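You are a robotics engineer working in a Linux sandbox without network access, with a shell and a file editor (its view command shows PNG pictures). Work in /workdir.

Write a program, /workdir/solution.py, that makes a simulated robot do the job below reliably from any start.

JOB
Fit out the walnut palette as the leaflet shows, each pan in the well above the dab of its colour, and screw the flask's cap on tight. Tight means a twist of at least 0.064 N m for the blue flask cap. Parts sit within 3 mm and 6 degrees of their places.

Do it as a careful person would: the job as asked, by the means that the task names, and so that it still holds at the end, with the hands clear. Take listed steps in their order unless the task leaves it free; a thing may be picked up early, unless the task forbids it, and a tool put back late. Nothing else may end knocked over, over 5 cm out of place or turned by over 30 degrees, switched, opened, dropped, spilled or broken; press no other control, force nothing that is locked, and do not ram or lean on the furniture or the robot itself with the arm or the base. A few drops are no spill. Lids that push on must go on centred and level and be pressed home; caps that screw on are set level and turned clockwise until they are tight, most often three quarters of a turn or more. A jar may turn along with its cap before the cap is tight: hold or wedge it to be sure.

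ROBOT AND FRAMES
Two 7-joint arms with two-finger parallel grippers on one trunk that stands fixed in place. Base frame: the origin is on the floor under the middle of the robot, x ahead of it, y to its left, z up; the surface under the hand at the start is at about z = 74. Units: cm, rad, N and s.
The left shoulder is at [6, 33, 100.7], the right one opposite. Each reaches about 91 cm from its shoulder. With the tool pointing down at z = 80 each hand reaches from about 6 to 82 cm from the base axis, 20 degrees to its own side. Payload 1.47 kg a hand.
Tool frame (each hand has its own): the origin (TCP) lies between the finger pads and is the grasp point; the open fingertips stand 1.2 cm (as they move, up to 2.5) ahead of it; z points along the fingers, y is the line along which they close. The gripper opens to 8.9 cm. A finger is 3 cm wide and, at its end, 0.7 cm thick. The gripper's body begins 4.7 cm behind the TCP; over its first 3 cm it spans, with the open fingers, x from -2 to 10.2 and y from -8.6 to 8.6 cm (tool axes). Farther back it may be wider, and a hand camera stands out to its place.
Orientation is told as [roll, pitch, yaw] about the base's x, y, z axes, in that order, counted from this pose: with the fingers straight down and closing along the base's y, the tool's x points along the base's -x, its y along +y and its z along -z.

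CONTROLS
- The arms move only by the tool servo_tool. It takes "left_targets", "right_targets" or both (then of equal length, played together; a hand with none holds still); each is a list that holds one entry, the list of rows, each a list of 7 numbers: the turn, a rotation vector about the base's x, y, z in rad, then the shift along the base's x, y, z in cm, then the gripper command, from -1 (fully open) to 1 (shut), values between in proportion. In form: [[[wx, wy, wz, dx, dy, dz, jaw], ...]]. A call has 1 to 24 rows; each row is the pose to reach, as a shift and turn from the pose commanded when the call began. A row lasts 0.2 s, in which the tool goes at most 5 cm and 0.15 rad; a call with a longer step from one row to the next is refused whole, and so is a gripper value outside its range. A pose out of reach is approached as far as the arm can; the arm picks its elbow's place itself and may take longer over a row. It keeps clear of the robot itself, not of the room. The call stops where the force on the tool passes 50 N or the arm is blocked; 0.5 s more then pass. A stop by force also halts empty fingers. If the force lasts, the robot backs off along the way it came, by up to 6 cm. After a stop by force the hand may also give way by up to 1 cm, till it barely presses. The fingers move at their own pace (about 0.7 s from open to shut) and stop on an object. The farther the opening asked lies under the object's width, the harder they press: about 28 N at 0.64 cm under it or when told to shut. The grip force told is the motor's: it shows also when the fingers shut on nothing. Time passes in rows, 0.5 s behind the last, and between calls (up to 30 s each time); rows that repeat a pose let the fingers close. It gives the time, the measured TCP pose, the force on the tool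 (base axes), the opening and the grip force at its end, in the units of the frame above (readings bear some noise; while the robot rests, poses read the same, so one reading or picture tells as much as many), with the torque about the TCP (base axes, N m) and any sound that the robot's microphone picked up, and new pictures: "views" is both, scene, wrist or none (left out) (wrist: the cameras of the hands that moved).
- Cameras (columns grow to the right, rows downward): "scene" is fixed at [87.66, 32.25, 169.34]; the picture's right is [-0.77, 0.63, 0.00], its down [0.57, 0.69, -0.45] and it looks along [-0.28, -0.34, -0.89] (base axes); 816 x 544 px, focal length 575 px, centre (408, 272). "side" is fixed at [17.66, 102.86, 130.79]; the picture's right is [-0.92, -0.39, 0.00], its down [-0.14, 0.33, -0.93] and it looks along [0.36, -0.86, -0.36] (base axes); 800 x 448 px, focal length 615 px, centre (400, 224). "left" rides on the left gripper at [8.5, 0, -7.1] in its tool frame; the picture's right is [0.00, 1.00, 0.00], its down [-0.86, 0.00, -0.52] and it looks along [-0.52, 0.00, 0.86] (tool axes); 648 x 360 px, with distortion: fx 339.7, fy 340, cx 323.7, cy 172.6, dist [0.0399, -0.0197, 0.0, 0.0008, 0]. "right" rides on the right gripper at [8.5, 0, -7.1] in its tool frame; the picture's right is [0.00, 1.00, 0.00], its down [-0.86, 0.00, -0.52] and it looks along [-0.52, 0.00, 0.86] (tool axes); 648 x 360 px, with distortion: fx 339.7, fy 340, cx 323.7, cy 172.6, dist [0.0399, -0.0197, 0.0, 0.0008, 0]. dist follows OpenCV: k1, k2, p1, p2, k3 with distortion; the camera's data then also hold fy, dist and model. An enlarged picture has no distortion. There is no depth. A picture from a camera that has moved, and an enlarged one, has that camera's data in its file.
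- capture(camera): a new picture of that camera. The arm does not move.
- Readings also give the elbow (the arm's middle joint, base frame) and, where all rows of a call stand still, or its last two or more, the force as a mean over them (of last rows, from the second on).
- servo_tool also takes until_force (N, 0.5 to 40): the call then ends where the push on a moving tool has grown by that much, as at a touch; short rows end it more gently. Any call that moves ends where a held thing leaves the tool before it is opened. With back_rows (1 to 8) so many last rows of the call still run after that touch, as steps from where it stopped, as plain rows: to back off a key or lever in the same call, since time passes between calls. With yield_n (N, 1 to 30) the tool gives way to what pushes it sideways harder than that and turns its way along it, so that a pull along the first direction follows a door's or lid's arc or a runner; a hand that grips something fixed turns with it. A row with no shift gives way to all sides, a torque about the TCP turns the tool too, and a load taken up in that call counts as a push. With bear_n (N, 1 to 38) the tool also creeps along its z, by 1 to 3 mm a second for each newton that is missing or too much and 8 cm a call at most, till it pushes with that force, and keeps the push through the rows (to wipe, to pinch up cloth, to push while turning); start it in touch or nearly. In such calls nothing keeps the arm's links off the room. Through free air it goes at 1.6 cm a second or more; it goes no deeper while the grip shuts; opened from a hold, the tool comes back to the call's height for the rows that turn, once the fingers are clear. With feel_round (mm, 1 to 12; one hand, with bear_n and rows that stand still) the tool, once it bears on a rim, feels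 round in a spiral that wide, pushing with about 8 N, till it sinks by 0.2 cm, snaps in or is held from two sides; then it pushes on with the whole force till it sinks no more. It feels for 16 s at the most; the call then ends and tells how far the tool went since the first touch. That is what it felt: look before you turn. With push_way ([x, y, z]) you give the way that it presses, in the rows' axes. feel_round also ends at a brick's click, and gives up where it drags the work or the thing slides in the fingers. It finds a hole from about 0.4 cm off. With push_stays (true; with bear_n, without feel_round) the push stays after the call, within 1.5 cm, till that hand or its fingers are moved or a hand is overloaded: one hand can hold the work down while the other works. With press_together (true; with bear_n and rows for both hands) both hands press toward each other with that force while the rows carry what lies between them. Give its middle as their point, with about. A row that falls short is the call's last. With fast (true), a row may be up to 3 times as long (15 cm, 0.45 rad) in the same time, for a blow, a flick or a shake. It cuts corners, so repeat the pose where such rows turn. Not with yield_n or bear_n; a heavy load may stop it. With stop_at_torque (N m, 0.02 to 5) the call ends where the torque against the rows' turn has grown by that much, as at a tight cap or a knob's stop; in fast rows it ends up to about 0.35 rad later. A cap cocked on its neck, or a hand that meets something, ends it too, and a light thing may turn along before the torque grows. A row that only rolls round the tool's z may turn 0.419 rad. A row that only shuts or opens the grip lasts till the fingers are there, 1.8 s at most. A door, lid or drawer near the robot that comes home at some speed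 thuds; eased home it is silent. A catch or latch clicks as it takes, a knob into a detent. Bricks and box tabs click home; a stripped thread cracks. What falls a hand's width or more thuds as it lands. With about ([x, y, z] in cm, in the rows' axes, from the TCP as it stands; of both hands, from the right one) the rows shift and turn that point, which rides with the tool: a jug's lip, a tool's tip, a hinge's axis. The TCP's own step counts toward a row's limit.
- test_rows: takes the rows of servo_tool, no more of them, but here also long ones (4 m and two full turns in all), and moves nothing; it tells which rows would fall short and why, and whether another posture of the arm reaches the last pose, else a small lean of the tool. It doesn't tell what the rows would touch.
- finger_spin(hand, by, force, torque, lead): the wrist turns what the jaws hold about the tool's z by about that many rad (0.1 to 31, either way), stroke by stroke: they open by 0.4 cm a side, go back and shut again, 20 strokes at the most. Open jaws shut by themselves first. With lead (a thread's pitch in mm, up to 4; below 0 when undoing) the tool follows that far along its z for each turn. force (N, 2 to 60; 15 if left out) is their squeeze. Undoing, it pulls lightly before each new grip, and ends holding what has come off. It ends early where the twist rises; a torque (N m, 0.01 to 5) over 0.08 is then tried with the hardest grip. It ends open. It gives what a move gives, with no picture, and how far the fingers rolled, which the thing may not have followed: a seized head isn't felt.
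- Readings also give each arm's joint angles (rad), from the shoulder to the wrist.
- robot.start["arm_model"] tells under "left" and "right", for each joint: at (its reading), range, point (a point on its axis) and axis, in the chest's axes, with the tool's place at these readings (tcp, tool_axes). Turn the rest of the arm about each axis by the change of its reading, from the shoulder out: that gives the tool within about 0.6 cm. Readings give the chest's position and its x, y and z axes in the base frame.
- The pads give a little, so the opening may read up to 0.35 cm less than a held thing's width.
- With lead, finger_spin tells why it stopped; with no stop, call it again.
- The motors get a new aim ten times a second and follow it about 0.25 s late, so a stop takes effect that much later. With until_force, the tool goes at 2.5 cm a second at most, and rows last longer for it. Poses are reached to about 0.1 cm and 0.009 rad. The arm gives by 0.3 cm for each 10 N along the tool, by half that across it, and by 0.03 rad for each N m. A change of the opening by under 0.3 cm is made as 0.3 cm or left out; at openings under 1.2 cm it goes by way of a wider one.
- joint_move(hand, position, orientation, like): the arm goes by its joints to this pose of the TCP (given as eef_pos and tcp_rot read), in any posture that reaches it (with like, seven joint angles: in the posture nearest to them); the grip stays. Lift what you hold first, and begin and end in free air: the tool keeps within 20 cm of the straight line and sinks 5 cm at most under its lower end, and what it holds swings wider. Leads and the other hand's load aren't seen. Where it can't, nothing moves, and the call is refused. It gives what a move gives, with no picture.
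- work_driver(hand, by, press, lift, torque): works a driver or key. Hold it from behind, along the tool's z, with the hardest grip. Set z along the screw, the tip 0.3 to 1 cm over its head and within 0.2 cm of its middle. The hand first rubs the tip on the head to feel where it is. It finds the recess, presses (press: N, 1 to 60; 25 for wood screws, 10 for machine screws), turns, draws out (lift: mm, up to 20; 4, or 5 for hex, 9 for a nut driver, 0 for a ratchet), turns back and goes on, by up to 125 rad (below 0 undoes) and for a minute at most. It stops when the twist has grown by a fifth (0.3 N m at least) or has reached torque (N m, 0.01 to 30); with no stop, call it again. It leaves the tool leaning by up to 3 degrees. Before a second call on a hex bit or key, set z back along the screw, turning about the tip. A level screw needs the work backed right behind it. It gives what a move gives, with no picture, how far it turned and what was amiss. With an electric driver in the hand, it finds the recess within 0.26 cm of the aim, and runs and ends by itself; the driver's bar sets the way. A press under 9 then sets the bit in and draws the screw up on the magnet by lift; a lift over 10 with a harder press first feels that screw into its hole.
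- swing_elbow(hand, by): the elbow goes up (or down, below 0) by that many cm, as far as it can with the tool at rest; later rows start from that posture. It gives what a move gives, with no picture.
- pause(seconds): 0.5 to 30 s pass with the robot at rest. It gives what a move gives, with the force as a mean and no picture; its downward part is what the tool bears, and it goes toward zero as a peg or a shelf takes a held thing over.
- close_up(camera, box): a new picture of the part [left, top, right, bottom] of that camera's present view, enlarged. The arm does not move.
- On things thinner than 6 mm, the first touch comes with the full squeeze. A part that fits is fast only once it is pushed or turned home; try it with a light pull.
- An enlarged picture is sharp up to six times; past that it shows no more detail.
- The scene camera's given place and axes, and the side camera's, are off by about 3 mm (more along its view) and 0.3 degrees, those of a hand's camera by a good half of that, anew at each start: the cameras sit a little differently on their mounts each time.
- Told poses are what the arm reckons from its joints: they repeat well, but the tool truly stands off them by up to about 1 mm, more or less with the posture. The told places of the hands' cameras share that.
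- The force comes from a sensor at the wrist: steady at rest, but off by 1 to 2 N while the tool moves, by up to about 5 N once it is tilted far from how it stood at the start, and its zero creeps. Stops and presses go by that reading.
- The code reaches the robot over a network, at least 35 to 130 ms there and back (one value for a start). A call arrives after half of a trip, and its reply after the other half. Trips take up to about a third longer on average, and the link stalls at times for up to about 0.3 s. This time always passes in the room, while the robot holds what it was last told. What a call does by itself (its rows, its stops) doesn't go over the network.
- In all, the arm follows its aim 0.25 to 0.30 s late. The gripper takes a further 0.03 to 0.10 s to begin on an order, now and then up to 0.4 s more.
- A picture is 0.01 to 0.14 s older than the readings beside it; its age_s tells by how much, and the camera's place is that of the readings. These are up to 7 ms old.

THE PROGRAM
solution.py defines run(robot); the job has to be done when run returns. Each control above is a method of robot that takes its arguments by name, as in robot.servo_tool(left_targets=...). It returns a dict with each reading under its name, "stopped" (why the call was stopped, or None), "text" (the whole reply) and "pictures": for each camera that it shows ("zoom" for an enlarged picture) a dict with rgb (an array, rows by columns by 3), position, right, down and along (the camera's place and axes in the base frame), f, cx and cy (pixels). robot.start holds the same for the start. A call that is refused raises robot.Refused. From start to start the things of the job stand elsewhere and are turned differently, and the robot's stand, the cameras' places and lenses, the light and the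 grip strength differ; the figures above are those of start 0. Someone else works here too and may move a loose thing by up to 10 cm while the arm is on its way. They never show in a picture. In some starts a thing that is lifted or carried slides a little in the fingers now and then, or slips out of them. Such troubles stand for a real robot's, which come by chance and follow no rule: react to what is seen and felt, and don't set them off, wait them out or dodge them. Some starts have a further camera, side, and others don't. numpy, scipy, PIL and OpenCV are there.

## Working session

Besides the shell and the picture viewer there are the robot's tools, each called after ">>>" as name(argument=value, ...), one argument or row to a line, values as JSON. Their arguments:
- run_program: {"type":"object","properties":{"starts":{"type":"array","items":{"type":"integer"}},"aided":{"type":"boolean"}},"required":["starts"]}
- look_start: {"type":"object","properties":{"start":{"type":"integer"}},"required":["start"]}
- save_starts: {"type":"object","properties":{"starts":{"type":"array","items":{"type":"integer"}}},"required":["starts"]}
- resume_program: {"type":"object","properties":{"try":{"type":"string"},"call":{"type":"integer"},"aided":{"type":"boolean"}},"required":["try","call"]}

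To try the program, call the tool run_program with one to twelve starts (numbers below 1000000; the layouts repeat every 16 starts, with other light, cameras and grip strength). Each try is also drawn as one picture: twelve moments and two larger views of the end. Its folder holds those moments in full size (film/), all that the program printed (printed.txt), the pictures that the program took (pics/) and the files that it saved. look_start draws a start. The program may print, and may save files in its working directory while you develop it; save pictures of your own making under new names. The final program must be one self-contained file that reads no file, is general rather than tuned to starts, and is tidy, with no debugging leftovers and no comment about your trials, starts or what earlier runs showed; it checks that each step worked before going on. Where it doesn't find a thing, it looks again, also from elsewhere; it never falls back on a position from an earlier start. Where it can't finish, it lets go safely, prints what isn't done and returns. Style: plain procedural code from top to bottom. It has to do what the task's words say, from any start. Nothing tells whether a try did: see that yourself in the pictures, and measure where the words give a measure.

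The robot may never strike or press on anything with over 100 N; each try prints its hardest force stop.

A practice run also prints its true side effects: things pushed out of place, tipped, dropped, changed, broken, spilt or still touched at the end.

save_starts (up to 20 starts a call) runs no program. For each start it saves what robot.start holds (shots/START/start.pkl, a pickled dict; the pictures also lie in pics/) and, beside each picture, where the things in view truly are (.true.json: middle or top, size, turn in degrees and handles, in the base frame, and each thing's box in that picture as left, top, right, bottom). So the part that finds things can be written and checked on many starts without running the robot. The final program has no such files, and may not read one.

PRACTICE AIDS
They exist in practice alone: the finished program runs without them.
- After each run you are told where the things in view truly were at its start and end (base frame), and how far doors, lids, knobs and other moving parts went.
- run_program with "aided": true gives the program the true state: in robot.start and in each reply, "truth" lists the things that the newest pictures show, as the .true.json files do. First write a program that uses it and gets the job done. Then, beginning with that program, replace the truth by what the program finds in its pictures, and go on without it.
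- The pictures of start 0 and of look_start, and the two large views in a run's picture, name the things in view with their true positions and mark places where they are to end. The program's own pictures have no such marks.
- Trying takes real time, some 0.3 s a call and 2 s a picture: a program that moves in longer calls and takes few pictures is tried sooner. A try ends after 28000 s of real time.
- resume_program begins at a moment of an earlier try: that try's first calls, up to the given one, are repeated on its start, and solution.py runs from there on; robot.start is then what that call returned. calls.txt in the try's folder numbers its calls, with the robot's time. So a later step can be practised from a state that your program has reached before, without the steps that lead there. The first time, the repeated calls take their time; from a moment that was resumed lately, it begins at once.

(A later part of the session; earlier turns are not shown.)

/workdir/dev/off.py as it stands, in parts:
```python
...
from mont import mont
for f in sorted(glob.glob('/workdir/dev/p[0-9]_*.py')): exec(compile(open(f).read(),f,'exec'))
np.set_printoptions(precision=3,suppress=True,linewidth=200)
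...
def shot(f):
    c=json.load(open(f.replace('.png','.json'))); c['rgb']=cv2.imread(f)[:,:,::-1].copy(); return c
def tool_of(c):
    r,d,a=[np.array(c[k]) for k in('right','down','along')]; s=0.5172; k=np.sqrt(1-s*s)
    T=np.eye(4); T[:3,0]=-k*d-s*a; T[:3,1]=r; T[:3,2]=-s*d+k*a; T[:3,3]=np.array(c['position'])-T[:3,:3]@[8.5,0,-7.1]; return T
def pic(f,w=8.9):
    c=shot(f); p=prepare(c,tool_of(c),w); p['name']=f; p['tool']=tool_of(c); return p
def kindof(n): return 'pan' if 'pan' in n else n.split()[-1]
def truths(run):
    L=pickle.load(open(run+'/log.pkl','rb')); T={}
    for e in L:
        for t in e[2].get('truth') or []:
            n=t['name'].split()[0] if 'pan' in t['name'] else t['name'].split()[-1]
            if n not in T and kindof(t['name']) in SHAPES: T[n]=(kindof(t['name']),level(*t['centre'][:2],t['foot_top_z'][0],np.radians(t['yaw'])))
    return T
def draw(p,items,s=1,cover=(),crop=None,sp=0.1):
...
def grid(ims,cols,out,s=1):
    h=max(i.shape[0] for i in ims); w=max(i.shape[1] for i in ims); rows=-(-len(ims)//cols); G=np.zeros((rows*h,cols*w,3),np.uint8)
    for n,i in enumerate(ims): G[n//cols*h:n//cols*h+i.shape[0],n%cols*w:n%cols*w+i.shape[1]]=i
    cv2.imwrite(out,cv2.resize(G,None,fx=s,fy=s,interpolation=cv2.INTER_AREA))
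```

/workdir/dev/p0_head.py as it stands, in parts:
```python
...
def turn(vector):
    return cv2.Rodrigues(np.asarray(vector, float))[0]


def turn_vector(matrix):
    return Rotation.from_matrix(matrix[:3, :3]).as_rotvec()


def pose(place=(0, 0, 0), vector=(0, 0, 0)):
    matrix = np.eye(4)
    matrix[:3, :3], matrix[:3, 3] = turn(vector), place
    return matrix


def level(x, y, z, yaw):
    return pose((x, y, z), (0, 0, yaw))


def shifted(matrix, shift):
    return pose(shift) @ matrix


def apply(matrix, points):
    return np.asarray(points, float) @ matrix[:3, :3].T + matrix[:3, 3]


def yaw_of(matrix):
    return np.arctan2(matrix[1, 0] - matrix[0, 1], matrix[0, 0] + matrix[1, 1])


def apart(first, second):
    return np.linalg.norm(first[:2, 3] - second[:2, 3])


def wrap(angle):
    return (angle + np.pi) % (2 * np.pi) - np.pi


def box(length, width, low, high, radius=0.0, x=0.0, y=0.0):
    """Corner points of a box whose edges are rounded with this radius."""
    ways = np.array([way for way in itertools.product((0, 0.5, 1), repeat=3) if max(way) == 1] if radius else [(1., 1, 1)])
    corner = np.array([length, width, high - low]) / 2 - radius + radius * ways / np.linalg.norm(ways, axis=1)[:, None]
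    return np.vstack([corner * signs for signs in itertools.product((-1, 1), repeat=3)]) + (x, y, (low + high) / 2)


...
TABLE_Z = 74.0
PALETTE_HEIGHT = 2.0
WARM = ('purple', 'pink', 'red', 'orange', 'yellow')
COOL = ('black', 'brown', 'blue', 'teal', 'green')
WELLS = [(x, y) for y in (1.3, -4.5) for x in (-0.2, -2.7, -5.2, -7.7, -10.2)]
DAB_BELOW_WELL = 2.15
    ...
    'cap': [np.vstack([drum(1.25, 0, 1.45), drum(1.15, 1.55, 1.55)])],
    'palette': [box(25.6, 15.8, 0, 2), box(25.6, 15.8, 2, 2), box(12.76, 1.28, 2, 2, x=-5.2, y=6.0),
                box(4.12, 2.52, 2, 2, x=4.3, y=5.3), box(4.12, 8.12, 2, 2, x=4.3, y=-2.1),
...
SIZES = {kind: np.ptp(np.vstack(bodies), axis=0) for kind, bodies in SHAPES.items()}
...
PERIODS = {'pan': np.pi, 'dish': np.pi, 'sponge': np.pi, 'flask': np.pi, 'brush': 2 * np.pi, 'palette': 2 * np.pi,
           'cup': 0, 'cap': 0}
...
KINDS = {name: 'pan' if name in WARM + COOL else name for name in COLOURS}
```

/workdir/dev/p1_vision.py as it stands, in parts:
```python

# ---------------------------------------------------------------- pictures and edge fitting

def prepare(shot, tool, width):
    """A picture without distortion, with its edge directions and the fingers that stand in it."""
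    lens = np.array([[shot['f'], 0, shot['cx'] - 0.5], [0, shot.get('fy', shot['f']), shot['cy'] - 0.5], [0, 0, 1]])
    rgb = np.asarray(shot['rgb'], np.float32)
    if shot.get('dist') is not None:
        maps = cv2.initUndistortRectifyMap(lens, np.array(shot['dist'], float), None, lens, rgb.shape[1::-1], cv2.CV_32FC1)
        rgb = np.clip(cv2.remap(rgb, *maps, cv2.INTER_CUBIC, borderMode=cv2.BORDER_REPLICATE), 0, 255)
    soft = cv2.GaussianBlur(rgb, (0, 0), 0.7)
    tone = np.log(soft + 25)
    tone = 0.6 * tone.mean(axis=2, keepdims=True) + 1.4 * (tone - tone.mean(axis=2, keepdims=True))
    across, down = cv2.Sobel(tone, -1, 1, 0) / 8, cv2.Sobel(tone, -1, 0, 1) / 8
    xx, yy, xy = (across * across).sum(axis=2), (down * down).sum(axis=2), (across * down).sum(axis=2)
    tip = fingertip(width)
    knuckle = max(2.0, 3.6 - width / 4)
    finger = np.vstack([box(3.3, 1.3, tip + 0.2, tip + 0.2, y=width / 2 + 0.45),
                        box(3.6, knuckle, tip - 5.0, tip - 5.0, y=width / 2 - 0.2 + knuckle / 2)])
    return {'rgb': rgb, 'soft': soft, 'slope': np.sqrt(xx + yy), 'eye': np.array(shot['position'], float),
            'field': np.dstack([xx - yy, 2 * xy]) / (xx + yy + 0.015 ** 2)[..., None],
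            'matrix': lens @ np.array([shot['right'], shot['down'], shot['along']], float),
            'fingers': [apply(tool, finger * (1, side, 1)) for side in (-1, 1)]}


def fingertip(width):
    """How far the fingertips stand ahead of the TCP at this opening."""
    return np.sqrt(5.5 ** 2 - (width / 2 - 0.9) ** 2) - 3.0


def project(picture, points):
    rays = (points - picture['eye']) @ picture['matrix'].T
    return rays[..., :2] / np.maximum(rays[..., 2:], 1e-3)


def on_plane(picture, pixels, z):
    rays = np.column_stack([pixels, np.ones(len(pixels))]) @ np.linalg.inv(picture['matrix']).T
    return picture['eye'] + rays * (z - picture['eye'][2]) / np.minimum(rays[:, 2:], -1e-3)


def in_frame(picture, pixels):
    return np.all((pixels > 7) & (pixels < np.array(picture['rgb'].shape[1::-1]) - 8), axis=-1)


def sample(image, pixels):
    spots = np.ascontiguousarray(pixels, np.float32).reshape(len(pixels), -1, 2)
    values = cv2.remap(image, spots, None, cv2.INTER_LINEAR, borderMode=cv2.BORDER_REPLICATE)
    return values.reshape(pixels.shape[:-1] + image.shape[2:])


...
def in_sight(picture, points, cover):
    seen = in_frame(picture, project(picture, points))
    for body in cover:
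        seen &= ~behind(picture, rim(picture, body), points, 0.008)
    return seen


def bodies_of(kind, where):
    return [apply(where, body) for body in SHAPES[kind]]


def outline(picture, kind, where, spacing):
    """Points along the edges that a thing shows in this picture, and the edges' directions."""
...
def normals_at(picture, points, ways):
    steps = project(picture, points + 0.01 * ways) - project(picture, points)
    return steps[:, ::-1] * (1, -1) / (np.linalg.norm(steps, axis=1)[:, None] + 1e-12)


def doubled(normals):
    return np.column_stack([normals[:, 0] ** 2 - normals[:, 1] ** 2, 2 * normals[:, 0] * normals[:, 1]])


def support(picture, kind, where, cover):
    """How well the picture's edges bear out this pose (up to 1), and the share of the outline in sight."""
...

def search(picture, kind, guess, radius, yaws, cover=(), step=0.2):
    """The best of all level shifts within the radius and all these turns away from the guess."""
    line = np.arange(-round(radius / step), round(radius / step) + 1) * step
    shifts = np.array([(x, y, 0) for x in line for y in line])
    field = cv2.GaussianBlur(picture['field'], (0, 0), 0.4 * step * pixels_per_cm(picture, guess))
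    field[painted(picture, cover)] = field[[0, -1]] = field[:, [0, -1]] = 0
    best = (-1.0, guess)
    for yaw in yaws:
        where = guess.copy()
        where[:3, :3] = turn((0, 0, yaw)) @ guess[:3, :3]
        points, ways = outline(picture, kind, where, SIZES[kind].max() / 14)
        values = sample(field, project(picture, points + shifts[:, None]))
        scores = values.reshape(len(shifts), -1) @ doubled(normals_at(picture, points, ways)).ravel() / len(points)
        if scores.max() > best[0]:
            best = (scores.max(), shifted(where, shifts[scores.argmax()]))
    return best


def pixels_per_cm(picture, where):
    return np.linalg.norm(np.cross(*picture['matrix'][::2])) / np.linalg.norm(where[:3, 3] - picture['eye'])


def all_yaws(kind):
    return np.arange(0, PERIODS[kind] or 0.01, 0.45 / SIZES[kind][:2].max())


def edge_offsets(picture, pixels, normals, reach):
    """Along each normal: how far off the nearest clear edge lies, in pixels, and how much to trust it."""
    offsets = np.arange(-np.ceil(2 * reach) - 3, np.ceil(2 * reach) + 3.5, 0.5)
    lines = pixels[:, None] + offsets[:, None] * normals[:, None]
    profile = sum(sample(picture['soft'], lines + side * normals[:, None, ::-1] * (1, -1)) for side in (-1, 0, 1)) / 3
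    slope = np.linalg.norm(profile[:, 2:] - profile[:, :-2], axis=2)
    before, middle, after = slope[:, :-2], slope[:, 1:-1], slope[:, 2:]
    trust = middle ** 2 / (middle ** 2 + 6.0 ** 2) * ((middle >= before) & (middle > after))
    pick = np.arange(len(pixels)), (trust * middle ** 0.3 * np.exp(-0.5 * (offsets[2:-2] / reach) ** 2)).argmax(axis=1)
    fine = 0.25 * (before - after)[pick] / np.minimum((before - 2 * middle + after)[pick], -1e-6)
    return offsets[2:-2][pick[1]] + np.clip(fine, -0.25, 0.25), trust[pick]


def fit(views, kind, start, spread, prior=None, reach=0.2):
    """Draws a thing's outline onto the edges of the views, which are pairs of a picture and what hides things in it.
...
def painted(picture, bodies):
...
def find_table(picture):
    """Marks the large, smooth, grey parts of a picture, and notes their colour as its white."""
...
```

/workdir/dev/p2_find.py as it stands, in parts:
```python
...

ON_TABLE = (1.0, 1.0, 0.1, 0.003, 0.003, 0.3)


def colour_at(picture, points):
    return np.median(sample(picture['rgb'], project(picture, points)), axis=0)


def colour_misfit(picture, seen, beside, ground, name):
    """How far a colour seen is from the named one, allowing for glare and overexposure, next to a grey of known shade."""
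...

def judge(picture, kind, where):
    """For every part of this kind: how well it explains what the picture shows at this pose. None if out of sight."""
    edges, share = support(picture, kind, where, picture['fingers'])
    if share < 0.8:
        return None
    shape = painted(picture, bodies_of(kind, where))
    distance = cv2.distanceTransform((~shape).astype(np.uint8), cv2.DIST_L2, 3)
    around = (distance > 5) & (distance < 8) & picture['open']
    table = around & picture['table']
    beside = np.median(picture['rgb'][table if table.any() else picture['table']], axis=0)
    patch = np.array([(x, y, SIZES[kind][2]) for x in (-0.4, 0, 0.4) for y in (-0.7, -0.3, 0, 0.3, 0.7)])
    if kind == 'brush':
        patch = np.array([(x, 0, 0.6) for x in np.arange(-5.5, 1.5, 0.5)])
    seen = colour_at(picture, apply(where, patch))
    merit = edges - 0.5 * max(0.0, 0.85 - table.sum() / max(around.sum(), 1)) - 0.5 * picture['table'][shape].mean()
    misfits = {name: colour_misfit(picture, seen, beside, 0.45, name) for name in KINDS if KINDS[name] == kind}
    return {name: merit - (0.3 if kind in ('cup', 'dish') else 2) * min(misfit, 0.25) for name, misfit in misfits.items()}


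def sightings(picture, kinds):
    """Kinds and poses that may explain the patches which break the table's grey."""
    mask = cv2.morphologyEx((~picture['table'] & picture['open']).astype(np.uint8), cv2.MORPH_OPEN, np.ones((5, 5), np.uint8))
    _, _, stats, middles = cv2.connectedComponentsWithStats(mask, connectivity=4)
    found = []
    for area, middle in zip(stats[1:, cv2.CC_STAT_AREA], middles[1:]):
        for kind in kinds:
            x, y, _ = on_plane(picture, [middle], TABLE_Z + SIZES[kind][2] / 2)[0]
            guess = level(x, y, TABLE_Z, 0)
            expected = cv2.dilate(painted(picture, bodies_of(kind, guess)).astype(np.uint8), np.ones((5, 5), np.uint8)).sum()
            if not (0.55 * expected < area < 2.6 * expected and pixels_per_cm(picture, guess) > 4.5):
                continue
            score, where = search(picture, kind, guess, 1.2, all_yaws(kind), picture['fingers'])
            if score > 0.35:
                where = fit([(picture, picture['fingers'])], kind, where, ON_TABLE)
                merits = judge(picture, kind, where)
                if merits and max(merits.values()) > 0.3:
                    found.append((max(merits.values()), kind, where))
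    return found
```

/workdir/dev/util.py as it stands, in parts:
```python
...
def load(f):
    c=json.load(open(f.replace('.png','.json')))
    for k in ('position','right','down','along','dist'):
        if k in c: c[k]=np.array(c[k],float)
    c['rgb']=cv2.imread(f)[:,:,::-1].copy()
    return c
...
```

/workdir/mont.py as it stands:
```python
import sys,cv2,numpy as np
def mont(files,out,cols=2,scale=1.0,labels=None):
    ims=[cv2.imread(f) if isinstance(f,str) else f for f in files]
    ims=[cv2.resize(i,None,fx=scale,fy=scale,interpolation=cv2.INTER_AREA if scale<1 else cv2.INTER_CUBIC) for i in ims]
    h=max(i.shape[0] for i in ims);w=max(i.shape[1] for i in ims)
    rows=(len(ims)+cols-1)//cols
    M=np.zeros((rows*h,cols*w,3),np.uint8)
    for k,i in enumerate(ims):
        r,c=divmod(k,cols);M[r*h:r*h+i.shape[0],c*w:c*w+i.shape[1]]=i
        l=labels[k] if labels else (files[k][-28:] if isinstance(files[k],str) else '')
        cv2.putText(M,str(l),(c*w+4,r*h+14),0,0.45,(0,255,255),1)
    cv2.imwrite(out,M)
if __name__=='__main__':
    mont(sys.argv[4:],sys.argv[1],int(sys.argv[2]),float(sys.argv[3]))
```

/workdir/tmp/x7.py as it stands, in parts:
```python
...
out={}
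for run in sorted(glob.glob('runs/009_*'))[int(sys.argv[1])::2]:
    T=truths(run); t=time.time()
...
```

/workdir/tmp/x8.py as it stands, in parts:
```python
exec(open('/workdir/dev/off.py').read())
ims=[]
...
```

View /workdir/tmp/a.png

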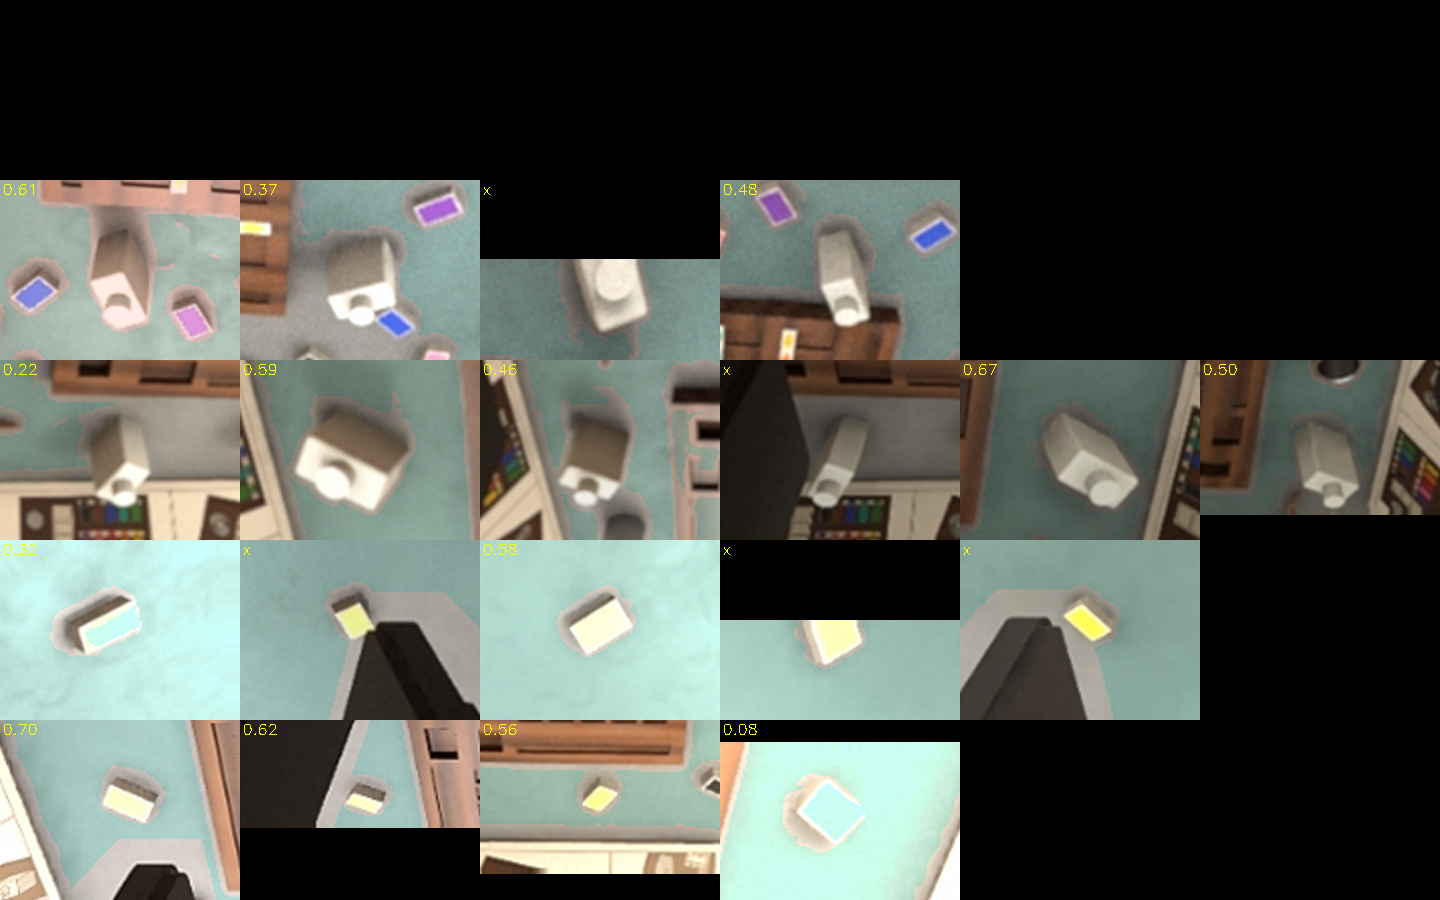

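```bash
cd /workdir && cat > tmp/x9.py <<'E'
exec(open('/workdir/dev/off.py').read())
D=[]
for run in sorted(glob.glob('runs/009_*')):
    T=truths(run)
    for h in ('left','right'):
        P=[pic(f) for f in sorted(glob.glob(run+f'/pics/*{h}.png')) if shot(f)['position'][2]>112 and int(f.split('/')[-1][:3])>2]
        zs=[]
        for p in P:
            W=T['palette'][1]
            if support(p,'palette',W,p['fingers'])[1]>.7: zs.append(fit([(p,p['fingers'])],'palette',search(p,'palette',W,.6,[-.01,0,.01])[1],(1,1,.5,.004,.004,.1))[2,3]-74)
        D.append([P[:2],[p['tool'] for p in P[:2]],np.mean(zs) if zs else np.nan])
def mk(hx,th,tip,r,yi):
    return [box(2*hx,th,tip-6,tip,r,y=s*(yi+th/2)) for s in(-1,1)]
x=np.array([1.5,.7,1.2,.05,4.45]); SIZES['fingers']=np.array([3,10.,6])
def cost(x,upd=False):
    SHAPES['fingers']=mk(*x); tot=0; E=[]
    for d in D[:24 if upd else 10]:
        e=[]
        for i,p in enumerate(d[0][:2 if upd else 1]):
            F=fit([(p,[])],'fingers',d[1][i],(.3,.3,.3,.003,.003,.003),prior=p['tool'],reach=.3 if upd else .08)
            if upd: d[1][i]=F
            e.append((np.linalg.inv(p['tool'])@F)[:3,3])
            P,w=outline(p,'fingers',F,0.04); s=in_sight(p,P,[]); o,t=edge_offsets(p,project(p,P[s]),normals_at(p,P[s],w[s]),2.); tot+=np.mean(1-t*np.exp(-o*o/2))
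        E.append(e)
    E=np.array(E)
    if upd:
        z=np.array([d[2] for d in D]); m=E.mean(1)
        print(x,'cost %.3f'%(tot/48),'mean',m.mean(0),'sd',m.std(0),'rep',np.abs(E[:,0]-E[:,1]).mean(0),np.abs(E[:,0]-E[:,1]).max(0),'vs palette %.3f +- %.3f'%(np.nanmean(z+m[:,2]),np.nanstd(z+m[:,2])),flush=True)
    return tot
cost(x,True)
for st in (.08,.04,.02):
    best=cost(x)
    for i in (0,1,3):
        for sg in(1,-1):
            while True:
                y=x.copy(); y[i]+=sg*st
                if y[i]<=0: break
                c=cost(y)
                if c<best: best,x=c,y
                else: break
    cost(x,True)
grid([draw(d[0][0],[('fingers',d[1][0])],3,crop=(apply(d[1][0],[0,s*4.8,0]),250,200),sp=.05) for d in D[:3] for s in(-1,1)],3,'tmp/a.png')
E
python3 tmp/x9.py
```

```text
[1.5  0.7  1.2  0.05 4.45] cost 0.437 mean [ 0.052 -0.001 -0.101] sd [0.146 0.106 0.187] rep [0.012 0.006 0.018] [0.073 0.065 0.291] vs palette -0.111 +- 0.100
[1.58 0.78 1.2  0.05 4.45] cost 0.327 mean [-0.013  0.001 -0.109] sd [0.131 0.105 0.193] rep [0.004 0.001 0.005] [0.017 0.004 0.012] vs palette -0.119 +- 0.102
[1.58 0.74 1.2  0.05 4.45] cost 0.328 mean [ 0.026  0.    -0.108] sd [0.134 0.107 0.193] rep [0.005 0.002 0.006] [0.037 0.009 0.012] vs palette -0.118 +- 0.101
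[1.58 0.76 1.2  0.05 4.45] cost 0.319 mean [ 0.009  0.    -0.108] sd [0.132 0.106 0.193] rep [0.004 0.001 0.005] [0.027 0.005 0.012] vs palette -0.119 +- 0.102
```

View /workdir/tmp/a.png

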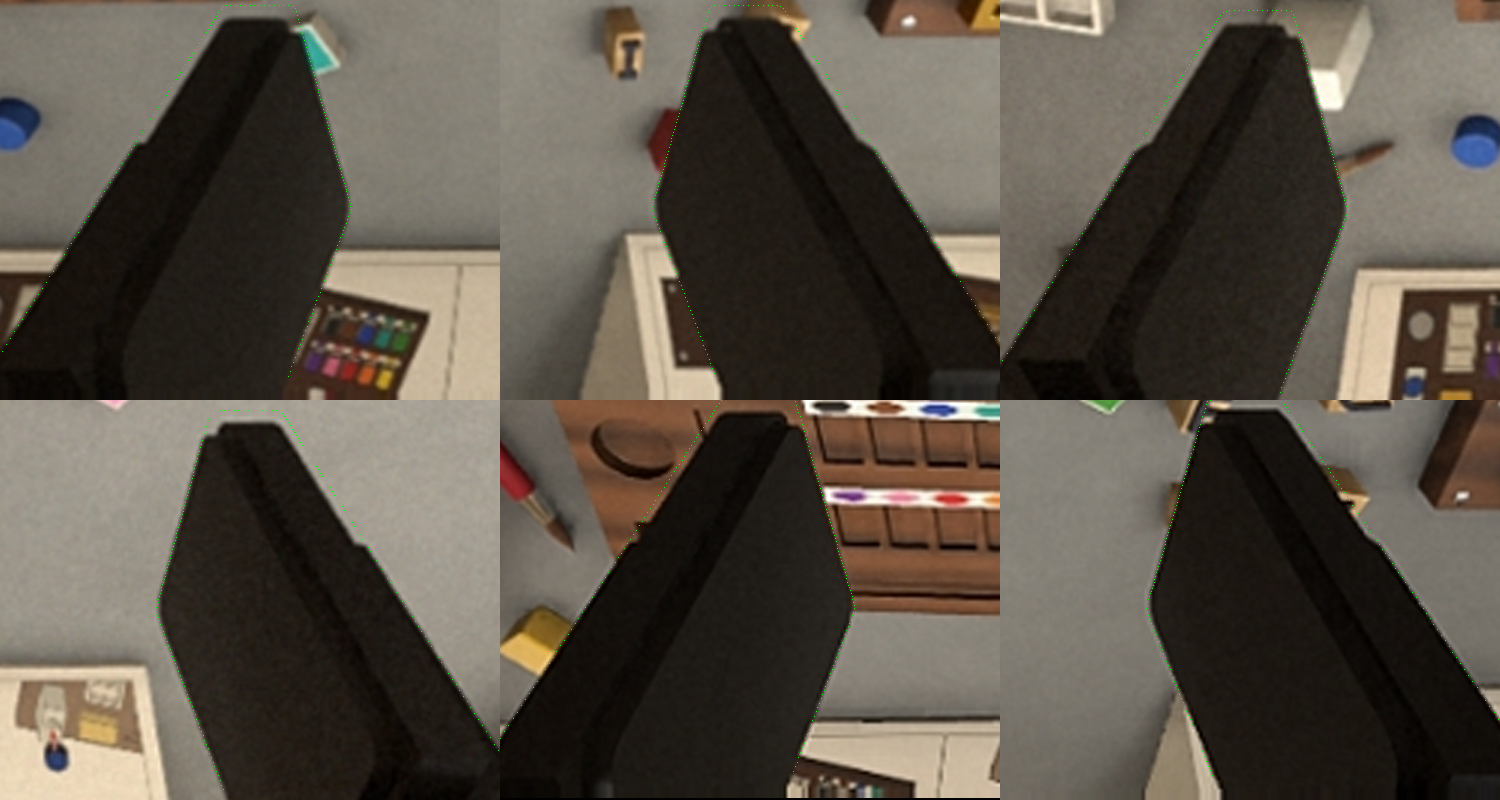

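```bash
cd /workdir && cat > dev/p3_arm.py <<'E'


# ---------------------------------------------------------------- the arms

HANDS = {'left': 1, 'right': -1}
OPEN = 8.9
DOWN = np.diag([-1.0, 1.0, -1.0, 1.0])


def arm_of(start, hand):
    model, chest = start['arm_model'][hand], pose(start['chest position'])
    chest[:3, :3] = np.array(start['chest axes']).T
    tool = pose(model['tcp'])
    tool[:3, :3] = np.array(model['tool_axes']).T
    return {'at': np.array(model['at']), 'range': np.array(model['range']), 'points': apply(chest, model['point']),
            'axes': np.array(model['axis']) @ chest[:3, :3].T, 'tool': chest @ tool}


def forward(arm, joints):
    """The tool's pose at these joint angles, and how it changes with each of them."""
    chain, axes, points = np.eye(4), [], []
    for axis, point, angle in zip(arm['axes'], arm['points'], joints - arm['at']):
        axes.append(chain[:3, :3] @ axis)
        points.append(apply(chain, point))
        link = pose(vector=axis * angle)
        link[:3, 3] = point - link[:3, :3] @ point
        chain = chain @ link
    tool = chain @ arm['tool']
    return tool, np.hstack([np.cross(axes, tool[:3, 3] - points), 30 * np.array(axes)]).T


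def azimuth(arm, tool):
    return np.arctan2(*(tool[1::-1, 3] - arm['points'][0, 1::-1]))


def posture(arm, tool):
    """Joint angles that reach this pose with the elbow on top, or None."""
    joints, free = np.array([0, 0.3, 0, 1.7, 0, 1.3, 0]), [0, 1, 3, 4, 5, 6]
    joints[0] = (azimuth(arm, tool) - azimuth(arm, forward(arm, joints)[0])) * np.sign(arm['axes'][0, 2])
    reached, slopes = forward(arm, joints)
    joints[6] = np.arctan2(tool[:3, 0] @ reached[:3, 1], tool[:3, 0] @ reached[:3, 0]) * np.sign(slopes[3:, 6] @ reached[:3, 2])
    for _ in range(14):
        reached, slopes = forward(arm, joints)
        error = np.r_[tool[:3, 3] - reached[:3, 3], 30 * turn_vector(tool @ reached.T * np.pad(np.ones((3, 3)), (0, 1))
                                                                      if False else tool[:3, :3] @ reached[:3, :3].T)]
        if np.linalg.norm(error) < 0.05:
            joints[6] = wrap(joints[6])
            return joints if np.all((joints > arm['range'][:, 0] + 0.05) & (joints < arm['range'][:, 1] - 0.05)) else None
        change = np.linalg.solve(slopes[:, free].T @ slopes[:, free] + np.eye(6), slopes[:, free].T @ error)
        joints[free] += change / max(1, np.abs(change).max() / 0.4)
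    return None
E
python3 - <<'E'
s=open('/workdir/dev/p3_arm.py').read()
i=s.index("30 * turn_vector(tool @"); j=s.index("        if np.linalg.norm(error)")
s=s[:i]+"30 * turn_vector(tool[:3, :3] @ reached[:3, :3].T)]\n"+s[j:]
open('/workdir/dev/p3_arm.py','w').write(s)
E
cat > tmp/y1.py <<'E'
exec(open('/workdir/dev/off.py').read())
S=pickle.load(open('shots/0/start.pkl','rb')); A=arm_of(S,'right'); print(A['range'].T); print(A['points'][0])
for z in (76,80,84,88,96):
    o=[]
    for r in (20,24,30,55,66,68,70,71,72,73,74):
        q=posture(A,level(6+r,-33,z,np.pi)@DOWN); o.append('%d:%s'%(r,'-' if q is None else '%.2f'%q[3]))
    print(z,o)
for lean in (.2,.42,.6):
    print(lean,[(r,'%.2f'%q[3]) for r in range(74,90,2) for q in [posture(A,level(6+r,-33,77,np.pi)@pose(vector=(0,lean,0))@DOWN)] if q is not None])
sl={'sponge':(4.3,5.3),'dish':(4.3,-2.1),'cup':(9.8,-3.5),'flask':(9.8,3.7),'brush':(-6.7,6),'y':(-10.2,1.3),'g':(-10.2,-4.5)}
for s in range(16):
    T={}
    for f in glob.glob(f'shots/{s}/pics/*.true.json'):
        for t in json.load(open(f))['things']: T[t['name']]=t
    t=T['walnut palette']; W=level(*t['centre'][:2],74,np.radians(t['yaw']))
    d=lambda p:min(np.hypot(p[0]-6,p[1]-y) for y in(33,-33))
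    print(s,t['centre'][:2],t['yaw'],{n:int(d(apply(W,[*v,0]))) for n,v in sl.items()},'far parts',[(n.split()[0],int(d(t['centre']))) for n,t in T.items() if d(t['centre'])>70 and kindof(n) in SHAPES])
E
python3 tmp/y1.py
```

```text
[[-3.054 -2.025 -3.054 -0.052 -3.054 -1.658 -3.054]
 [ 3.054  2.059  3.054  3.159  3.054  3.107  3.054]]
[  6.003 -32.998 100.72 ]Traceback (most recent call last):
  File "/workdir/tmp/y1.py", line 6, in <module>
    q=posture(A,level(6+r,-33,z,np.pi)@DOWN); o.append('%d:%s'%(r,'-' if q is None else '%.2f'%q[3]))
                ~~~~~~~~~~~~~~~~~~~~~~^~~~~
ValueError: matmul: Input operand 1 has a mismatch in its core dimension 0, with gufunc signature (n?,k),(k,m?)->(n?,m?) (size 3 is different from 4)
```

```bash
cd /workdir && sed -i '/^DOWN=np.diag/d' dev/off.py && python3 tmp/y1.py && ls dev && wc -l dev/p*.py
```

```text
[[-3.054 -2.025 -3.054 -0.052 -3.054 -1.658 -3.054]
 [ 3.054  2.059  3.054  3.159  3.054  3.107  3.054]]
[  6.003 -32.998 100.72 ]
76 ['20:-', '24:3.06', '30:2.86', '55:1.91', '66:1.31', '68:1.16', '70:0.96', '71:0.83', '72:0.65', '73:-', '74:-']
80 ['20:-', '24:3.04', '30:2.84', '55:1.90', '66:1.30', '68:1.14', '70:0.94', '71:0.82', '72:0.62', '73:-', '74:-']
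84 ['20:-', '24:3.00', '30:2.81', '55:1.88', '66:1.27', '68:1.11', '70:0.90', '71:0.76', '72:0.47', '73:-', '74:-']
88 ['20:3.03', '24:2.93', '30:2.75', '55:1.84', '66:1.22', '68:1.05', '70:0.81', '71:0.62', '72:-', '73:-', '74:-']
96 ['20:2.82', '24:2.74', '30:2.59', '55:1.72', '66:1.03', '68:0.80', '70:-', '71:-', '72:-', '73:-', '74:-']
0.2 [(74, '1.04'), (76, '0.80')]
0.42 [(74, '1.39'), (76, '1.25'), (78, '1.09'), (80, '0.87')]
0.6 [(74, '1.56'), (76, '1.44'), (78, '1.31'), (80, '1.16'), (82, '0.97'), (84, '0.68')]
0 [61.3, -14.7] -90.0 {'sponge': 62, 'dish': 55, 'cup': 52, 'flask': 59, 'brush': 66, 'y': 63, 'g': 58} far parts [('brown', 77), ('black', 70)]
1 [43.2, -17.2] -179.0 {'sponge': 34, 'dish': 37, 'cup': 33, 'flask': 29, 'brush': 45, 'y': 49, 'g': 51} far parts [('steel', 71)]
2 [62.5, -6.6] -93.0 {'sponge': 65, 'dish': 58, 'cup': 55, 'flask': 61, 'brush': 70, 'y': 65, 'g': 60} far parts [('pink', 79)]
3 [65.3, 5.2] -91.0 {'sponge': 72, 'dish': 65, 'cup': 62, 'flask': 68, 'brush': 68, 'y': 63, 'g': 57} far parts [('yellow', 76), ('orange', 73), ('teal', 71), ('black', 72), ('water', 74)]
4 [60.4, -16.4] -88.0 {'sponge': 61, 'dish': 53, 'cup': 51, 'flask': 58, 'brush': 64, 'y': 61, 'g': 56} far parts [('red', 71), ('brown', 71)]
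5 [45.4, 5.8] 37.0 {'sponge': 44, 'dish': 51, 'cup': 54, 'flask': 48, 'brush': 40, 'y': 44, 'g': 44} far parts [('teal', 70), ('travel', 70)]
6 [57.8, -4.0] -97.0 {'sponge': 61, 'dish': 55, 'cup': 51, 'flask': 57, 'brush': 66, 'y': 60, 'g': 55} far parts []
7 [55.5, 2.9] -92.0 {'sponge': 63, 'dish': 56, 'cup': 52, 'flask': 58, 'brush': 60, 'y': 54, 'g': 49} far parts []
8 [54.6, -11.1] -89.0 {'sponge': 56, 'dish': 49, 'cup': 46, 'flask': 53, 'brush': 61, 'y': 59, 'g': 54} far parts []
9 [56.0, -6.7] -89.0 {'sponge': 59, 'dish': 52, 'cup': 49, 'flask': 56, 'brush': 64, 'y': 59, 'g': 54} far parts [('blotting', 71)]
10 [48.4, -3.7] -170.0 {'sponge': 45, 'dish': 48, 'cup': 44, 'flask': 41, 'brush': 55, 'y': 60, 'g': 59} far parts []
11 [48.8, 4.6] 10.0 {'sponge': 51, 'dish': 55, 'cup': 61, 'flask': 56, 'brush': 42, 'y': 43, 'g': 45} far parts [('black', 72), ('travel', 74)]
12 [42.6, 4.6] -145.0 {'sponge': 47, 'dish': 43, 'cup': 40, 'flask': 42, 'brush': 54, 'y': 51, 'g': 46} far parts [('travel', 70)]
13 [60.6, -11.9] 173.0 {'sponge': 52, 'dish': 55, 'cup': 52, 'flask': 48, 'brush': 62, 'y': 67, 'g': 69} far parts [('blue', 72)]
14 [56.1, -4.7] -95.0 {'sponge': 59, 'dish': 53, 'cup': 49, 'flask': 55, 'brush': 64, 'y': 59, 'g': 53} far parts [('black', 70), ('travel', 71)]
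15 [47.8, -10.8] 164.0 {'sponge': 40, 'dish': 45, 'cup': 43, 'flask': 37, 'brush': 48, 'y': 54, 'g': 57} far parts [('green', 74)]
base.py
kin0.py
off.py
p0_head.py
p1_vision.py
p2_find.py
p3_arm.py
t1.py
t2.py
t3.py
t4.py
t5.py
util.py
  106 dev/p0_head.py
  216 dev/p1_vision.py
   59 dev/p2_find.py
   50 dev/p3_arm.py
  431 total
```

```bash
cd /workdir && python3 - <<'E'
s=open('dev/p0_head.py').read()
s=s.replace("""    'palette': [box(25.6""","""    'fingers': [box(3.16, 0.76, -4.9, 1.09, 0.05, y=y) for y in (-4.83, 4.83)],
    'palette': [box(25.6""")
s+='''# The middle of each pocket on the palette, and how deep the pockets are.
POCKETS = {'dish': (4.3, -2.1), 'sponge': (4.3, 5.3), 'brush': (-5.2, 6.0), 'cup': (9.8, -3.5), 'flask': (9.8, 3.7)}
DEPTHS = {'pan': 0.4, 'dish': 0.5, 'sponge': 0.8, 'brush': 0.4, 'cup': 0.8, 'flask': 1.4}
# How far over a part's foot the fingertips stay.
GRIP_HEIGHTS = {'pan': 0.48, 'dish': 0.58, 'sponge': 0.85, 'brush': 0.2, 'cup': 1.6, 'flask': 2.3, 'cap': 0.35}
'''
open('dev/p0_head.py','w').write(s)

s=open('dev/p1_vision.py').read()
i=s.index("def search("); j=s.index("def pixels_per_cm")
s=s[:i]+'''def search(picture, kind, guesses, axes, radius, step, cover=()):
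    """The score and pose that do best among the guesses, each shifted by up to the radius along two axes."""
    line = np.arange(-round(radius / step), round(radius / step) + 1) * step
    shifts = np.array(list(itertools.product(line, line))) @ axes
    field = cv2.GaussianBlur(picture['field'], (0, 0), 0.4 * step * pixels_per_cm(picture, guesses[0]))
    field[painted(picture, cover)] = field[[0, -1]] = field[:, [0, -1]] = 0
    best = (-1.0, guesses[0])
    for guess in guesses:
        points, ways = outline(picture, kind, guess, SIZES[kind].max() / 14)
        values = sample(field, project(picture, points + shifts[:, None]))
        scores = values.reshape(len(shifts), -1) @ doubled(normals_at(picture, points, ways)).ravel() / len(points)
        if scores.max() > best[0]:
            best = (scores.max(), shifted(guess, shifts[scores.argmax()]))
    return best


def search_level(picture, kind, guess, yaws, radius, step, cover):
    guesses = [pose(guess[:3, 3], (0, 0, yaw)) @ shifted(guess, -guess[:3, 3]) for yaw in yaws]
    return search(picture, kind, guesses, np.eye(3)[:2], radius, step, cover)


'''+s[j:]
i=s.index("def all_yaws"); j=s.index("def edge_offsets")
s=s[:i]+s[j:]
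s=s.replace("    seen = in_frame(picture, project(picture, points))\n","    seen = in_frame(picture, project(picture, points)) & (points[:, 2] > picture['floor'])\n")
s=s.replace("            'fingers': [apply(tool","            'tool': tool, 'floor': 0.0, 'fingers': [apply(tool")
open('dev/p1_vision.py','w').write(s)

s=open('dev/p2_find.py').read()
i=s.index("def judge(")
s=s[:i]+'''def judge(picture, kind, where):
    """For every part of this kind: how well it explains what the picture shows at this pose."""
    shape = painted(picture, bodies_of(kind, where))
    distance = cv2.distanceTransform((~shape).astype(np.uint8), cv2.DIST_L2, 3) / pixels_per_cm(picture, where)
    around = (distance > 0.7) & (distance < 1.1) & picture['open']
    table = around & picture['table']
    beside = np.median(picture['rgb'][table if table.any() else picture['table']], axis=0)
    patch = np.array([(x, y, SIZES[kind][2]) for x in (-0.4, 0, 0.4) for y in (-0.7, -0.3, 0, 0.3, 0.7)])
    if kind == 'brush':
        patch = np.array([(x, 0, 0.6) for x in np.arange(-5.5, 1.5, 0.5)])
    seen = colour_at(picture, apply(where, patch))
    merit = support(picture, kind, where, picture['fingers'])[0] - 0.4 * max(0.0, 0.8 - table.sum() / max(around.sum(), 1))
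    if kind == 'pan':
        paint = cv2.dilate(painted(picture, bodies_of(kind, where)[1:]).astype(np.uint8), np.ones((3, 3), np.uint8)) > 0
        wall = picture['rgb'][shape & ~paint] / picture['white']
        if len(wall) > 8:
            merit -= max(0.0, np.median(np.ptp(wall, axis=1) / (wall.max(axis=1) + 1)) - 0.35)
    misfits = {name: colour_misfit(picture, seen, beside, 0.45, name) for name in KINDS if KINDS[name] == kind}
    merits = {name: merit - (0.3 if kind in ('cup', 'dish') else 2) * min(misfit, 0.25) for name, misfit in misfits.items()}
    return merits, pixels_per_cm(picture, where) ** 2 * (0.15 if np.sort(seen)[1] > 240 else 1.0)


def patches(mask, size):
    """Areas and middles of the parts of a mask that are wider than this many pixels."""
    wide = cv2.morphologyEx(mask.astype(np.uint8), cv2.MORPH_OPEN, cv2.getStructuringElement(cv2.MORPH_ELLIPSE, (size, size)))
    _, _, stats, middles = cv2.connectedComponentsWithStats(wide, connectivity=4)
    return list(zip(stats[1:, cv2.CC_STAT_AREA], middles[1:]))


def sightings(picture, kinds):
    """Merits, kinds and poses that may explain the patches which break the table's grey."""
    mask = ~picture['table'] & picture['open']
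    spots = patches(mask, 5)
    spots += [(area, middle) for area, middle in patches(mask, int(2 * 340 / (picture['eye'][2] - TABLE_Z)))
              if all(np.linalg.norm(middle - other) > 5 for _, other in spots)]
    found = []
    for (area, middle), kind in itertools.product(spots, kinds):
        x, y, _ = on_plane(picture, [middle], TABLE_Z + SIZES[kind][2] / 2)[0]
        guess = level(x, y, TABLE_Z, 0)
        expected = cv2.dilate(painted(picture, bodies_of(kind, guess)).astype(np.uint8), np.ones((5, 5), np.uint8)).sum()
        if not 0.55 * expected < area < 2.6 * expected or pixels_per_cm(picture, guess) < 4.5:
            continue
        yaws = np.arange(0, PERIODS[kind] or 0.01, 0.45 / SIZES[kind][:2].max())
        score, where = search_level(picture, kind, guess, yaws, 1.2, 0.2, picture['fingers'])
        if score > 0.35:
            where = fit([(picture, picture['fingers'])], kind, where, ON_TABLE)
            merit = max(judge(picture, kind, where)[0].values())
            if merit > 0.35 and support(picture, kind, where, picture['fingers'])[1] > 0.8:
                found.append((merit, kind, where))
    return found


def review(thing, picture):
    """Adds what a picture tells about a thing, and returns False if the table is bare in its place."""
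    kind, fingers = thing['kind'], picture['fingers']
    if support(picture, kind, thing['pose'], fingers)[1] < 0.8 or pixels_per_cm(picture, thing['pose']) < 4.5:
        return True
    where = search_level(picture, kind, thing['pose'], (0,), 0.6, 0.15, fingers)[1]
    where = fit([(picture, fingers)], kind, where, ON_TABLE)
    edges = support(picture, kind, where, fingers)[0]
    if edges < 0.3 and picture['table'][painted(picture, bodies_of(kind, thing['pose']))].mean() > 0.7:
        return False
    merits, weight = judge(picture, kind, where)
    share = weight / (weight + thing['weight'])
    thing['merits'] = {name: share * merit + (1 - share) * thing['merits'].get(name, 0) for name, merit in merits.items()}
    thing['weight'] = min(thing['weight'] + weight, 400)
    if edges > 0.5 and share > 0.25:
        thing['pose'] = where
    return True


def absorb(job, pictures):
    """Brings the chart of the table and the list of loose things up to date."""
    kinds = sorted({KINDS[name] for name in KINDS if name not in job['placed']})
    found = []
    for picture in pictures:
        find_table(picture)
        pixels = project(picture, CELLS).reshape(-1, 2)
        inside = np.flatnonzero(in_frame(picture, pixels))
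        columns, rows = pixels[inside].round().astype(int).T
        job['seen'].flat[inside] += picture['open'][rows, columns]
        job['bare'].flat[inside] += picture['table'][rows, columns]
        found += sightings(picture, kinds) if picture['table'].any() else []
    for _, kind, where in sorted(found, key=lambda sighting: -sighting[0]):
        twins = [thing for thing in job['things'] if thing['kind'] == kind and apart(thing['pose'], where) < 2]
        if not any(apart(thing['pose'], where) < 0.7 and yaw_gap(kind, thing['pose'], where) < 0.2 for thing in twins):
            job['things'].append({'kind': kind, 'pose': where, 'merits': {}, 'weight': 0.0})
    job['things'] = [thing for thing in job['things']
                     if all(review(thing, picture) for picture in pictures if picture['table'].any()) and thing['merits']]


def yaw_gap(kind, first, second):
    period = PERIODS[kind]
    return abs(wrap((yaw_of(first) - yaw_of(second)) * 2 * np.pi / period)) * period / (2 * np.pi) if period else 0.0


def loose_parts(job):
    """Which of the things seen is which of the parts that are still to be placed."""
    things = []
    for thing in sorted(job['things'], key=lambda thing: -max(thing['merits'].values())):
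        if all(apart(thing['pose'], other['pose']) > 1.7 for other in things):
            things.append(thing)
    names = [name for name in KINDS if name not in job['placed'] and name != job['held']]
    gains = np.array([[max(0.0, thing['merits'].get(name, 0) - 0.45) for thing in things] for name in names])
    gains = gains.reshape(len(names), len(things))
    return {names[i]: things[j] for i, j in zip(*linear_sum_assignment(-gains)) if gains[i, j] > 0}


def placed_bodies(job, palette, leave=None):
    return [body for name, where in job['placed'].items() if name != leave for body in bodies_of(KINDS[name], palette @ where)]


def track_palette(job, picture, guess, cover, radius=0.8):
    """Notes the palette's pose if the picture shows it close to the guess."""
    guess = level(*guess[:2, 3], TABLE_Z, yaw_of(guess))
    start = guess
    if radius:
        start = search_level(picture, 'palette', guess, np.arange(-3, 4) * 0.02 * radius, radius, 0.1 * radius + 0.05, cover)[1]
    cover = cover + placed_bodies(job, start)
    where = fit([(picture, cover)], 'palette', start, (1.0, 1.0, 0.1, 0.003, 0.003, 0.1))
    edges, share = support(picture, 'palette', where, cover)
    job['quality'] = (edges, share)  # DBG
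    if edges > 0.5 and share > 0.06:
        job['palette'] = where
        return True
    return False


def find_palette(job, pictures, cover=()):
    """Tries the walnut-coloured patches of the palette's size, the likeliest first."""
    tries = []
    for picture in pictures:
        tone = np.log(picture['soft'] / picture['white'] + 10)
        wood = ((tone[..., 0] - tone[..., 1] > 0.15) & picture['open']).astype(np.uint8)
        for area, middle in patches(cv2.morphologyEx(wood, cv2.MORPH_CLOSE, np.ones((11, 11), np.uint8)), 15):
            guess = level(*on_plane(picture, [middle], TABLE_Z + PALETTE_HEIGHT)[0, :2], TABLE_Z, 0)
            fill = area / painted(picture, bodies_of('palette', guess)[:1]).sum(initial=1)
            if 0.4 < fill < 1.5 and in_frame(picture, middle) and pixels_per_cm(picture, guess) > 5:
                tries.append((abs(fill - 1) + 0.02 * np.linalg.norm(guess[:2, 3] - (55, 0)), picture, guess))
    for _, picture, guess in sorted(tries, key=lambda entry: entry[0])[:8]:
        hidden = picture['fingers'] + list(cover)
        score, where = search_level(picture, 'palette', guess, np.arange(0, 2 * np.pi, 0.05), 6.0, 0.5, hidden)
        if score > 0.2 and support(picture, 'palette', where, hidden)[1] > 0.4 and track_palette(job, picture, where, hidden):
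            return True
    return False


def read_dabs(job, pictures):
    """The well that belongs to each colour. Where the dabs are hard to make out, the leaflet's plan tips the scale."""
    colours = WARM + COOL
    misfits, weights = -0.04 * np.eye(10), np.ones(10)
    for picture in pictures:
        if support(picture, 'palette', job['palette'], picture['fingers'])[1] < 0.4:
            continue
        where = fit([(picture, picture['fingers'])], 'palette', job['palette'], ON_TABLE, reach=0.4)
        for well, (x, y) in enumerate(WELLS):
            dab, paper = [apply(where, [(x + dx, y - DAB_BELOW_WELL + dy, PALETTE_HEIGHT) for dx in steps for dy in (-0.1, 0, 0.1)])
                          for steps in ((-0.3, 0, 0.3), (-1.15, 1.15))]
            if in_sight(picture, paper, picture['fingers']).all():
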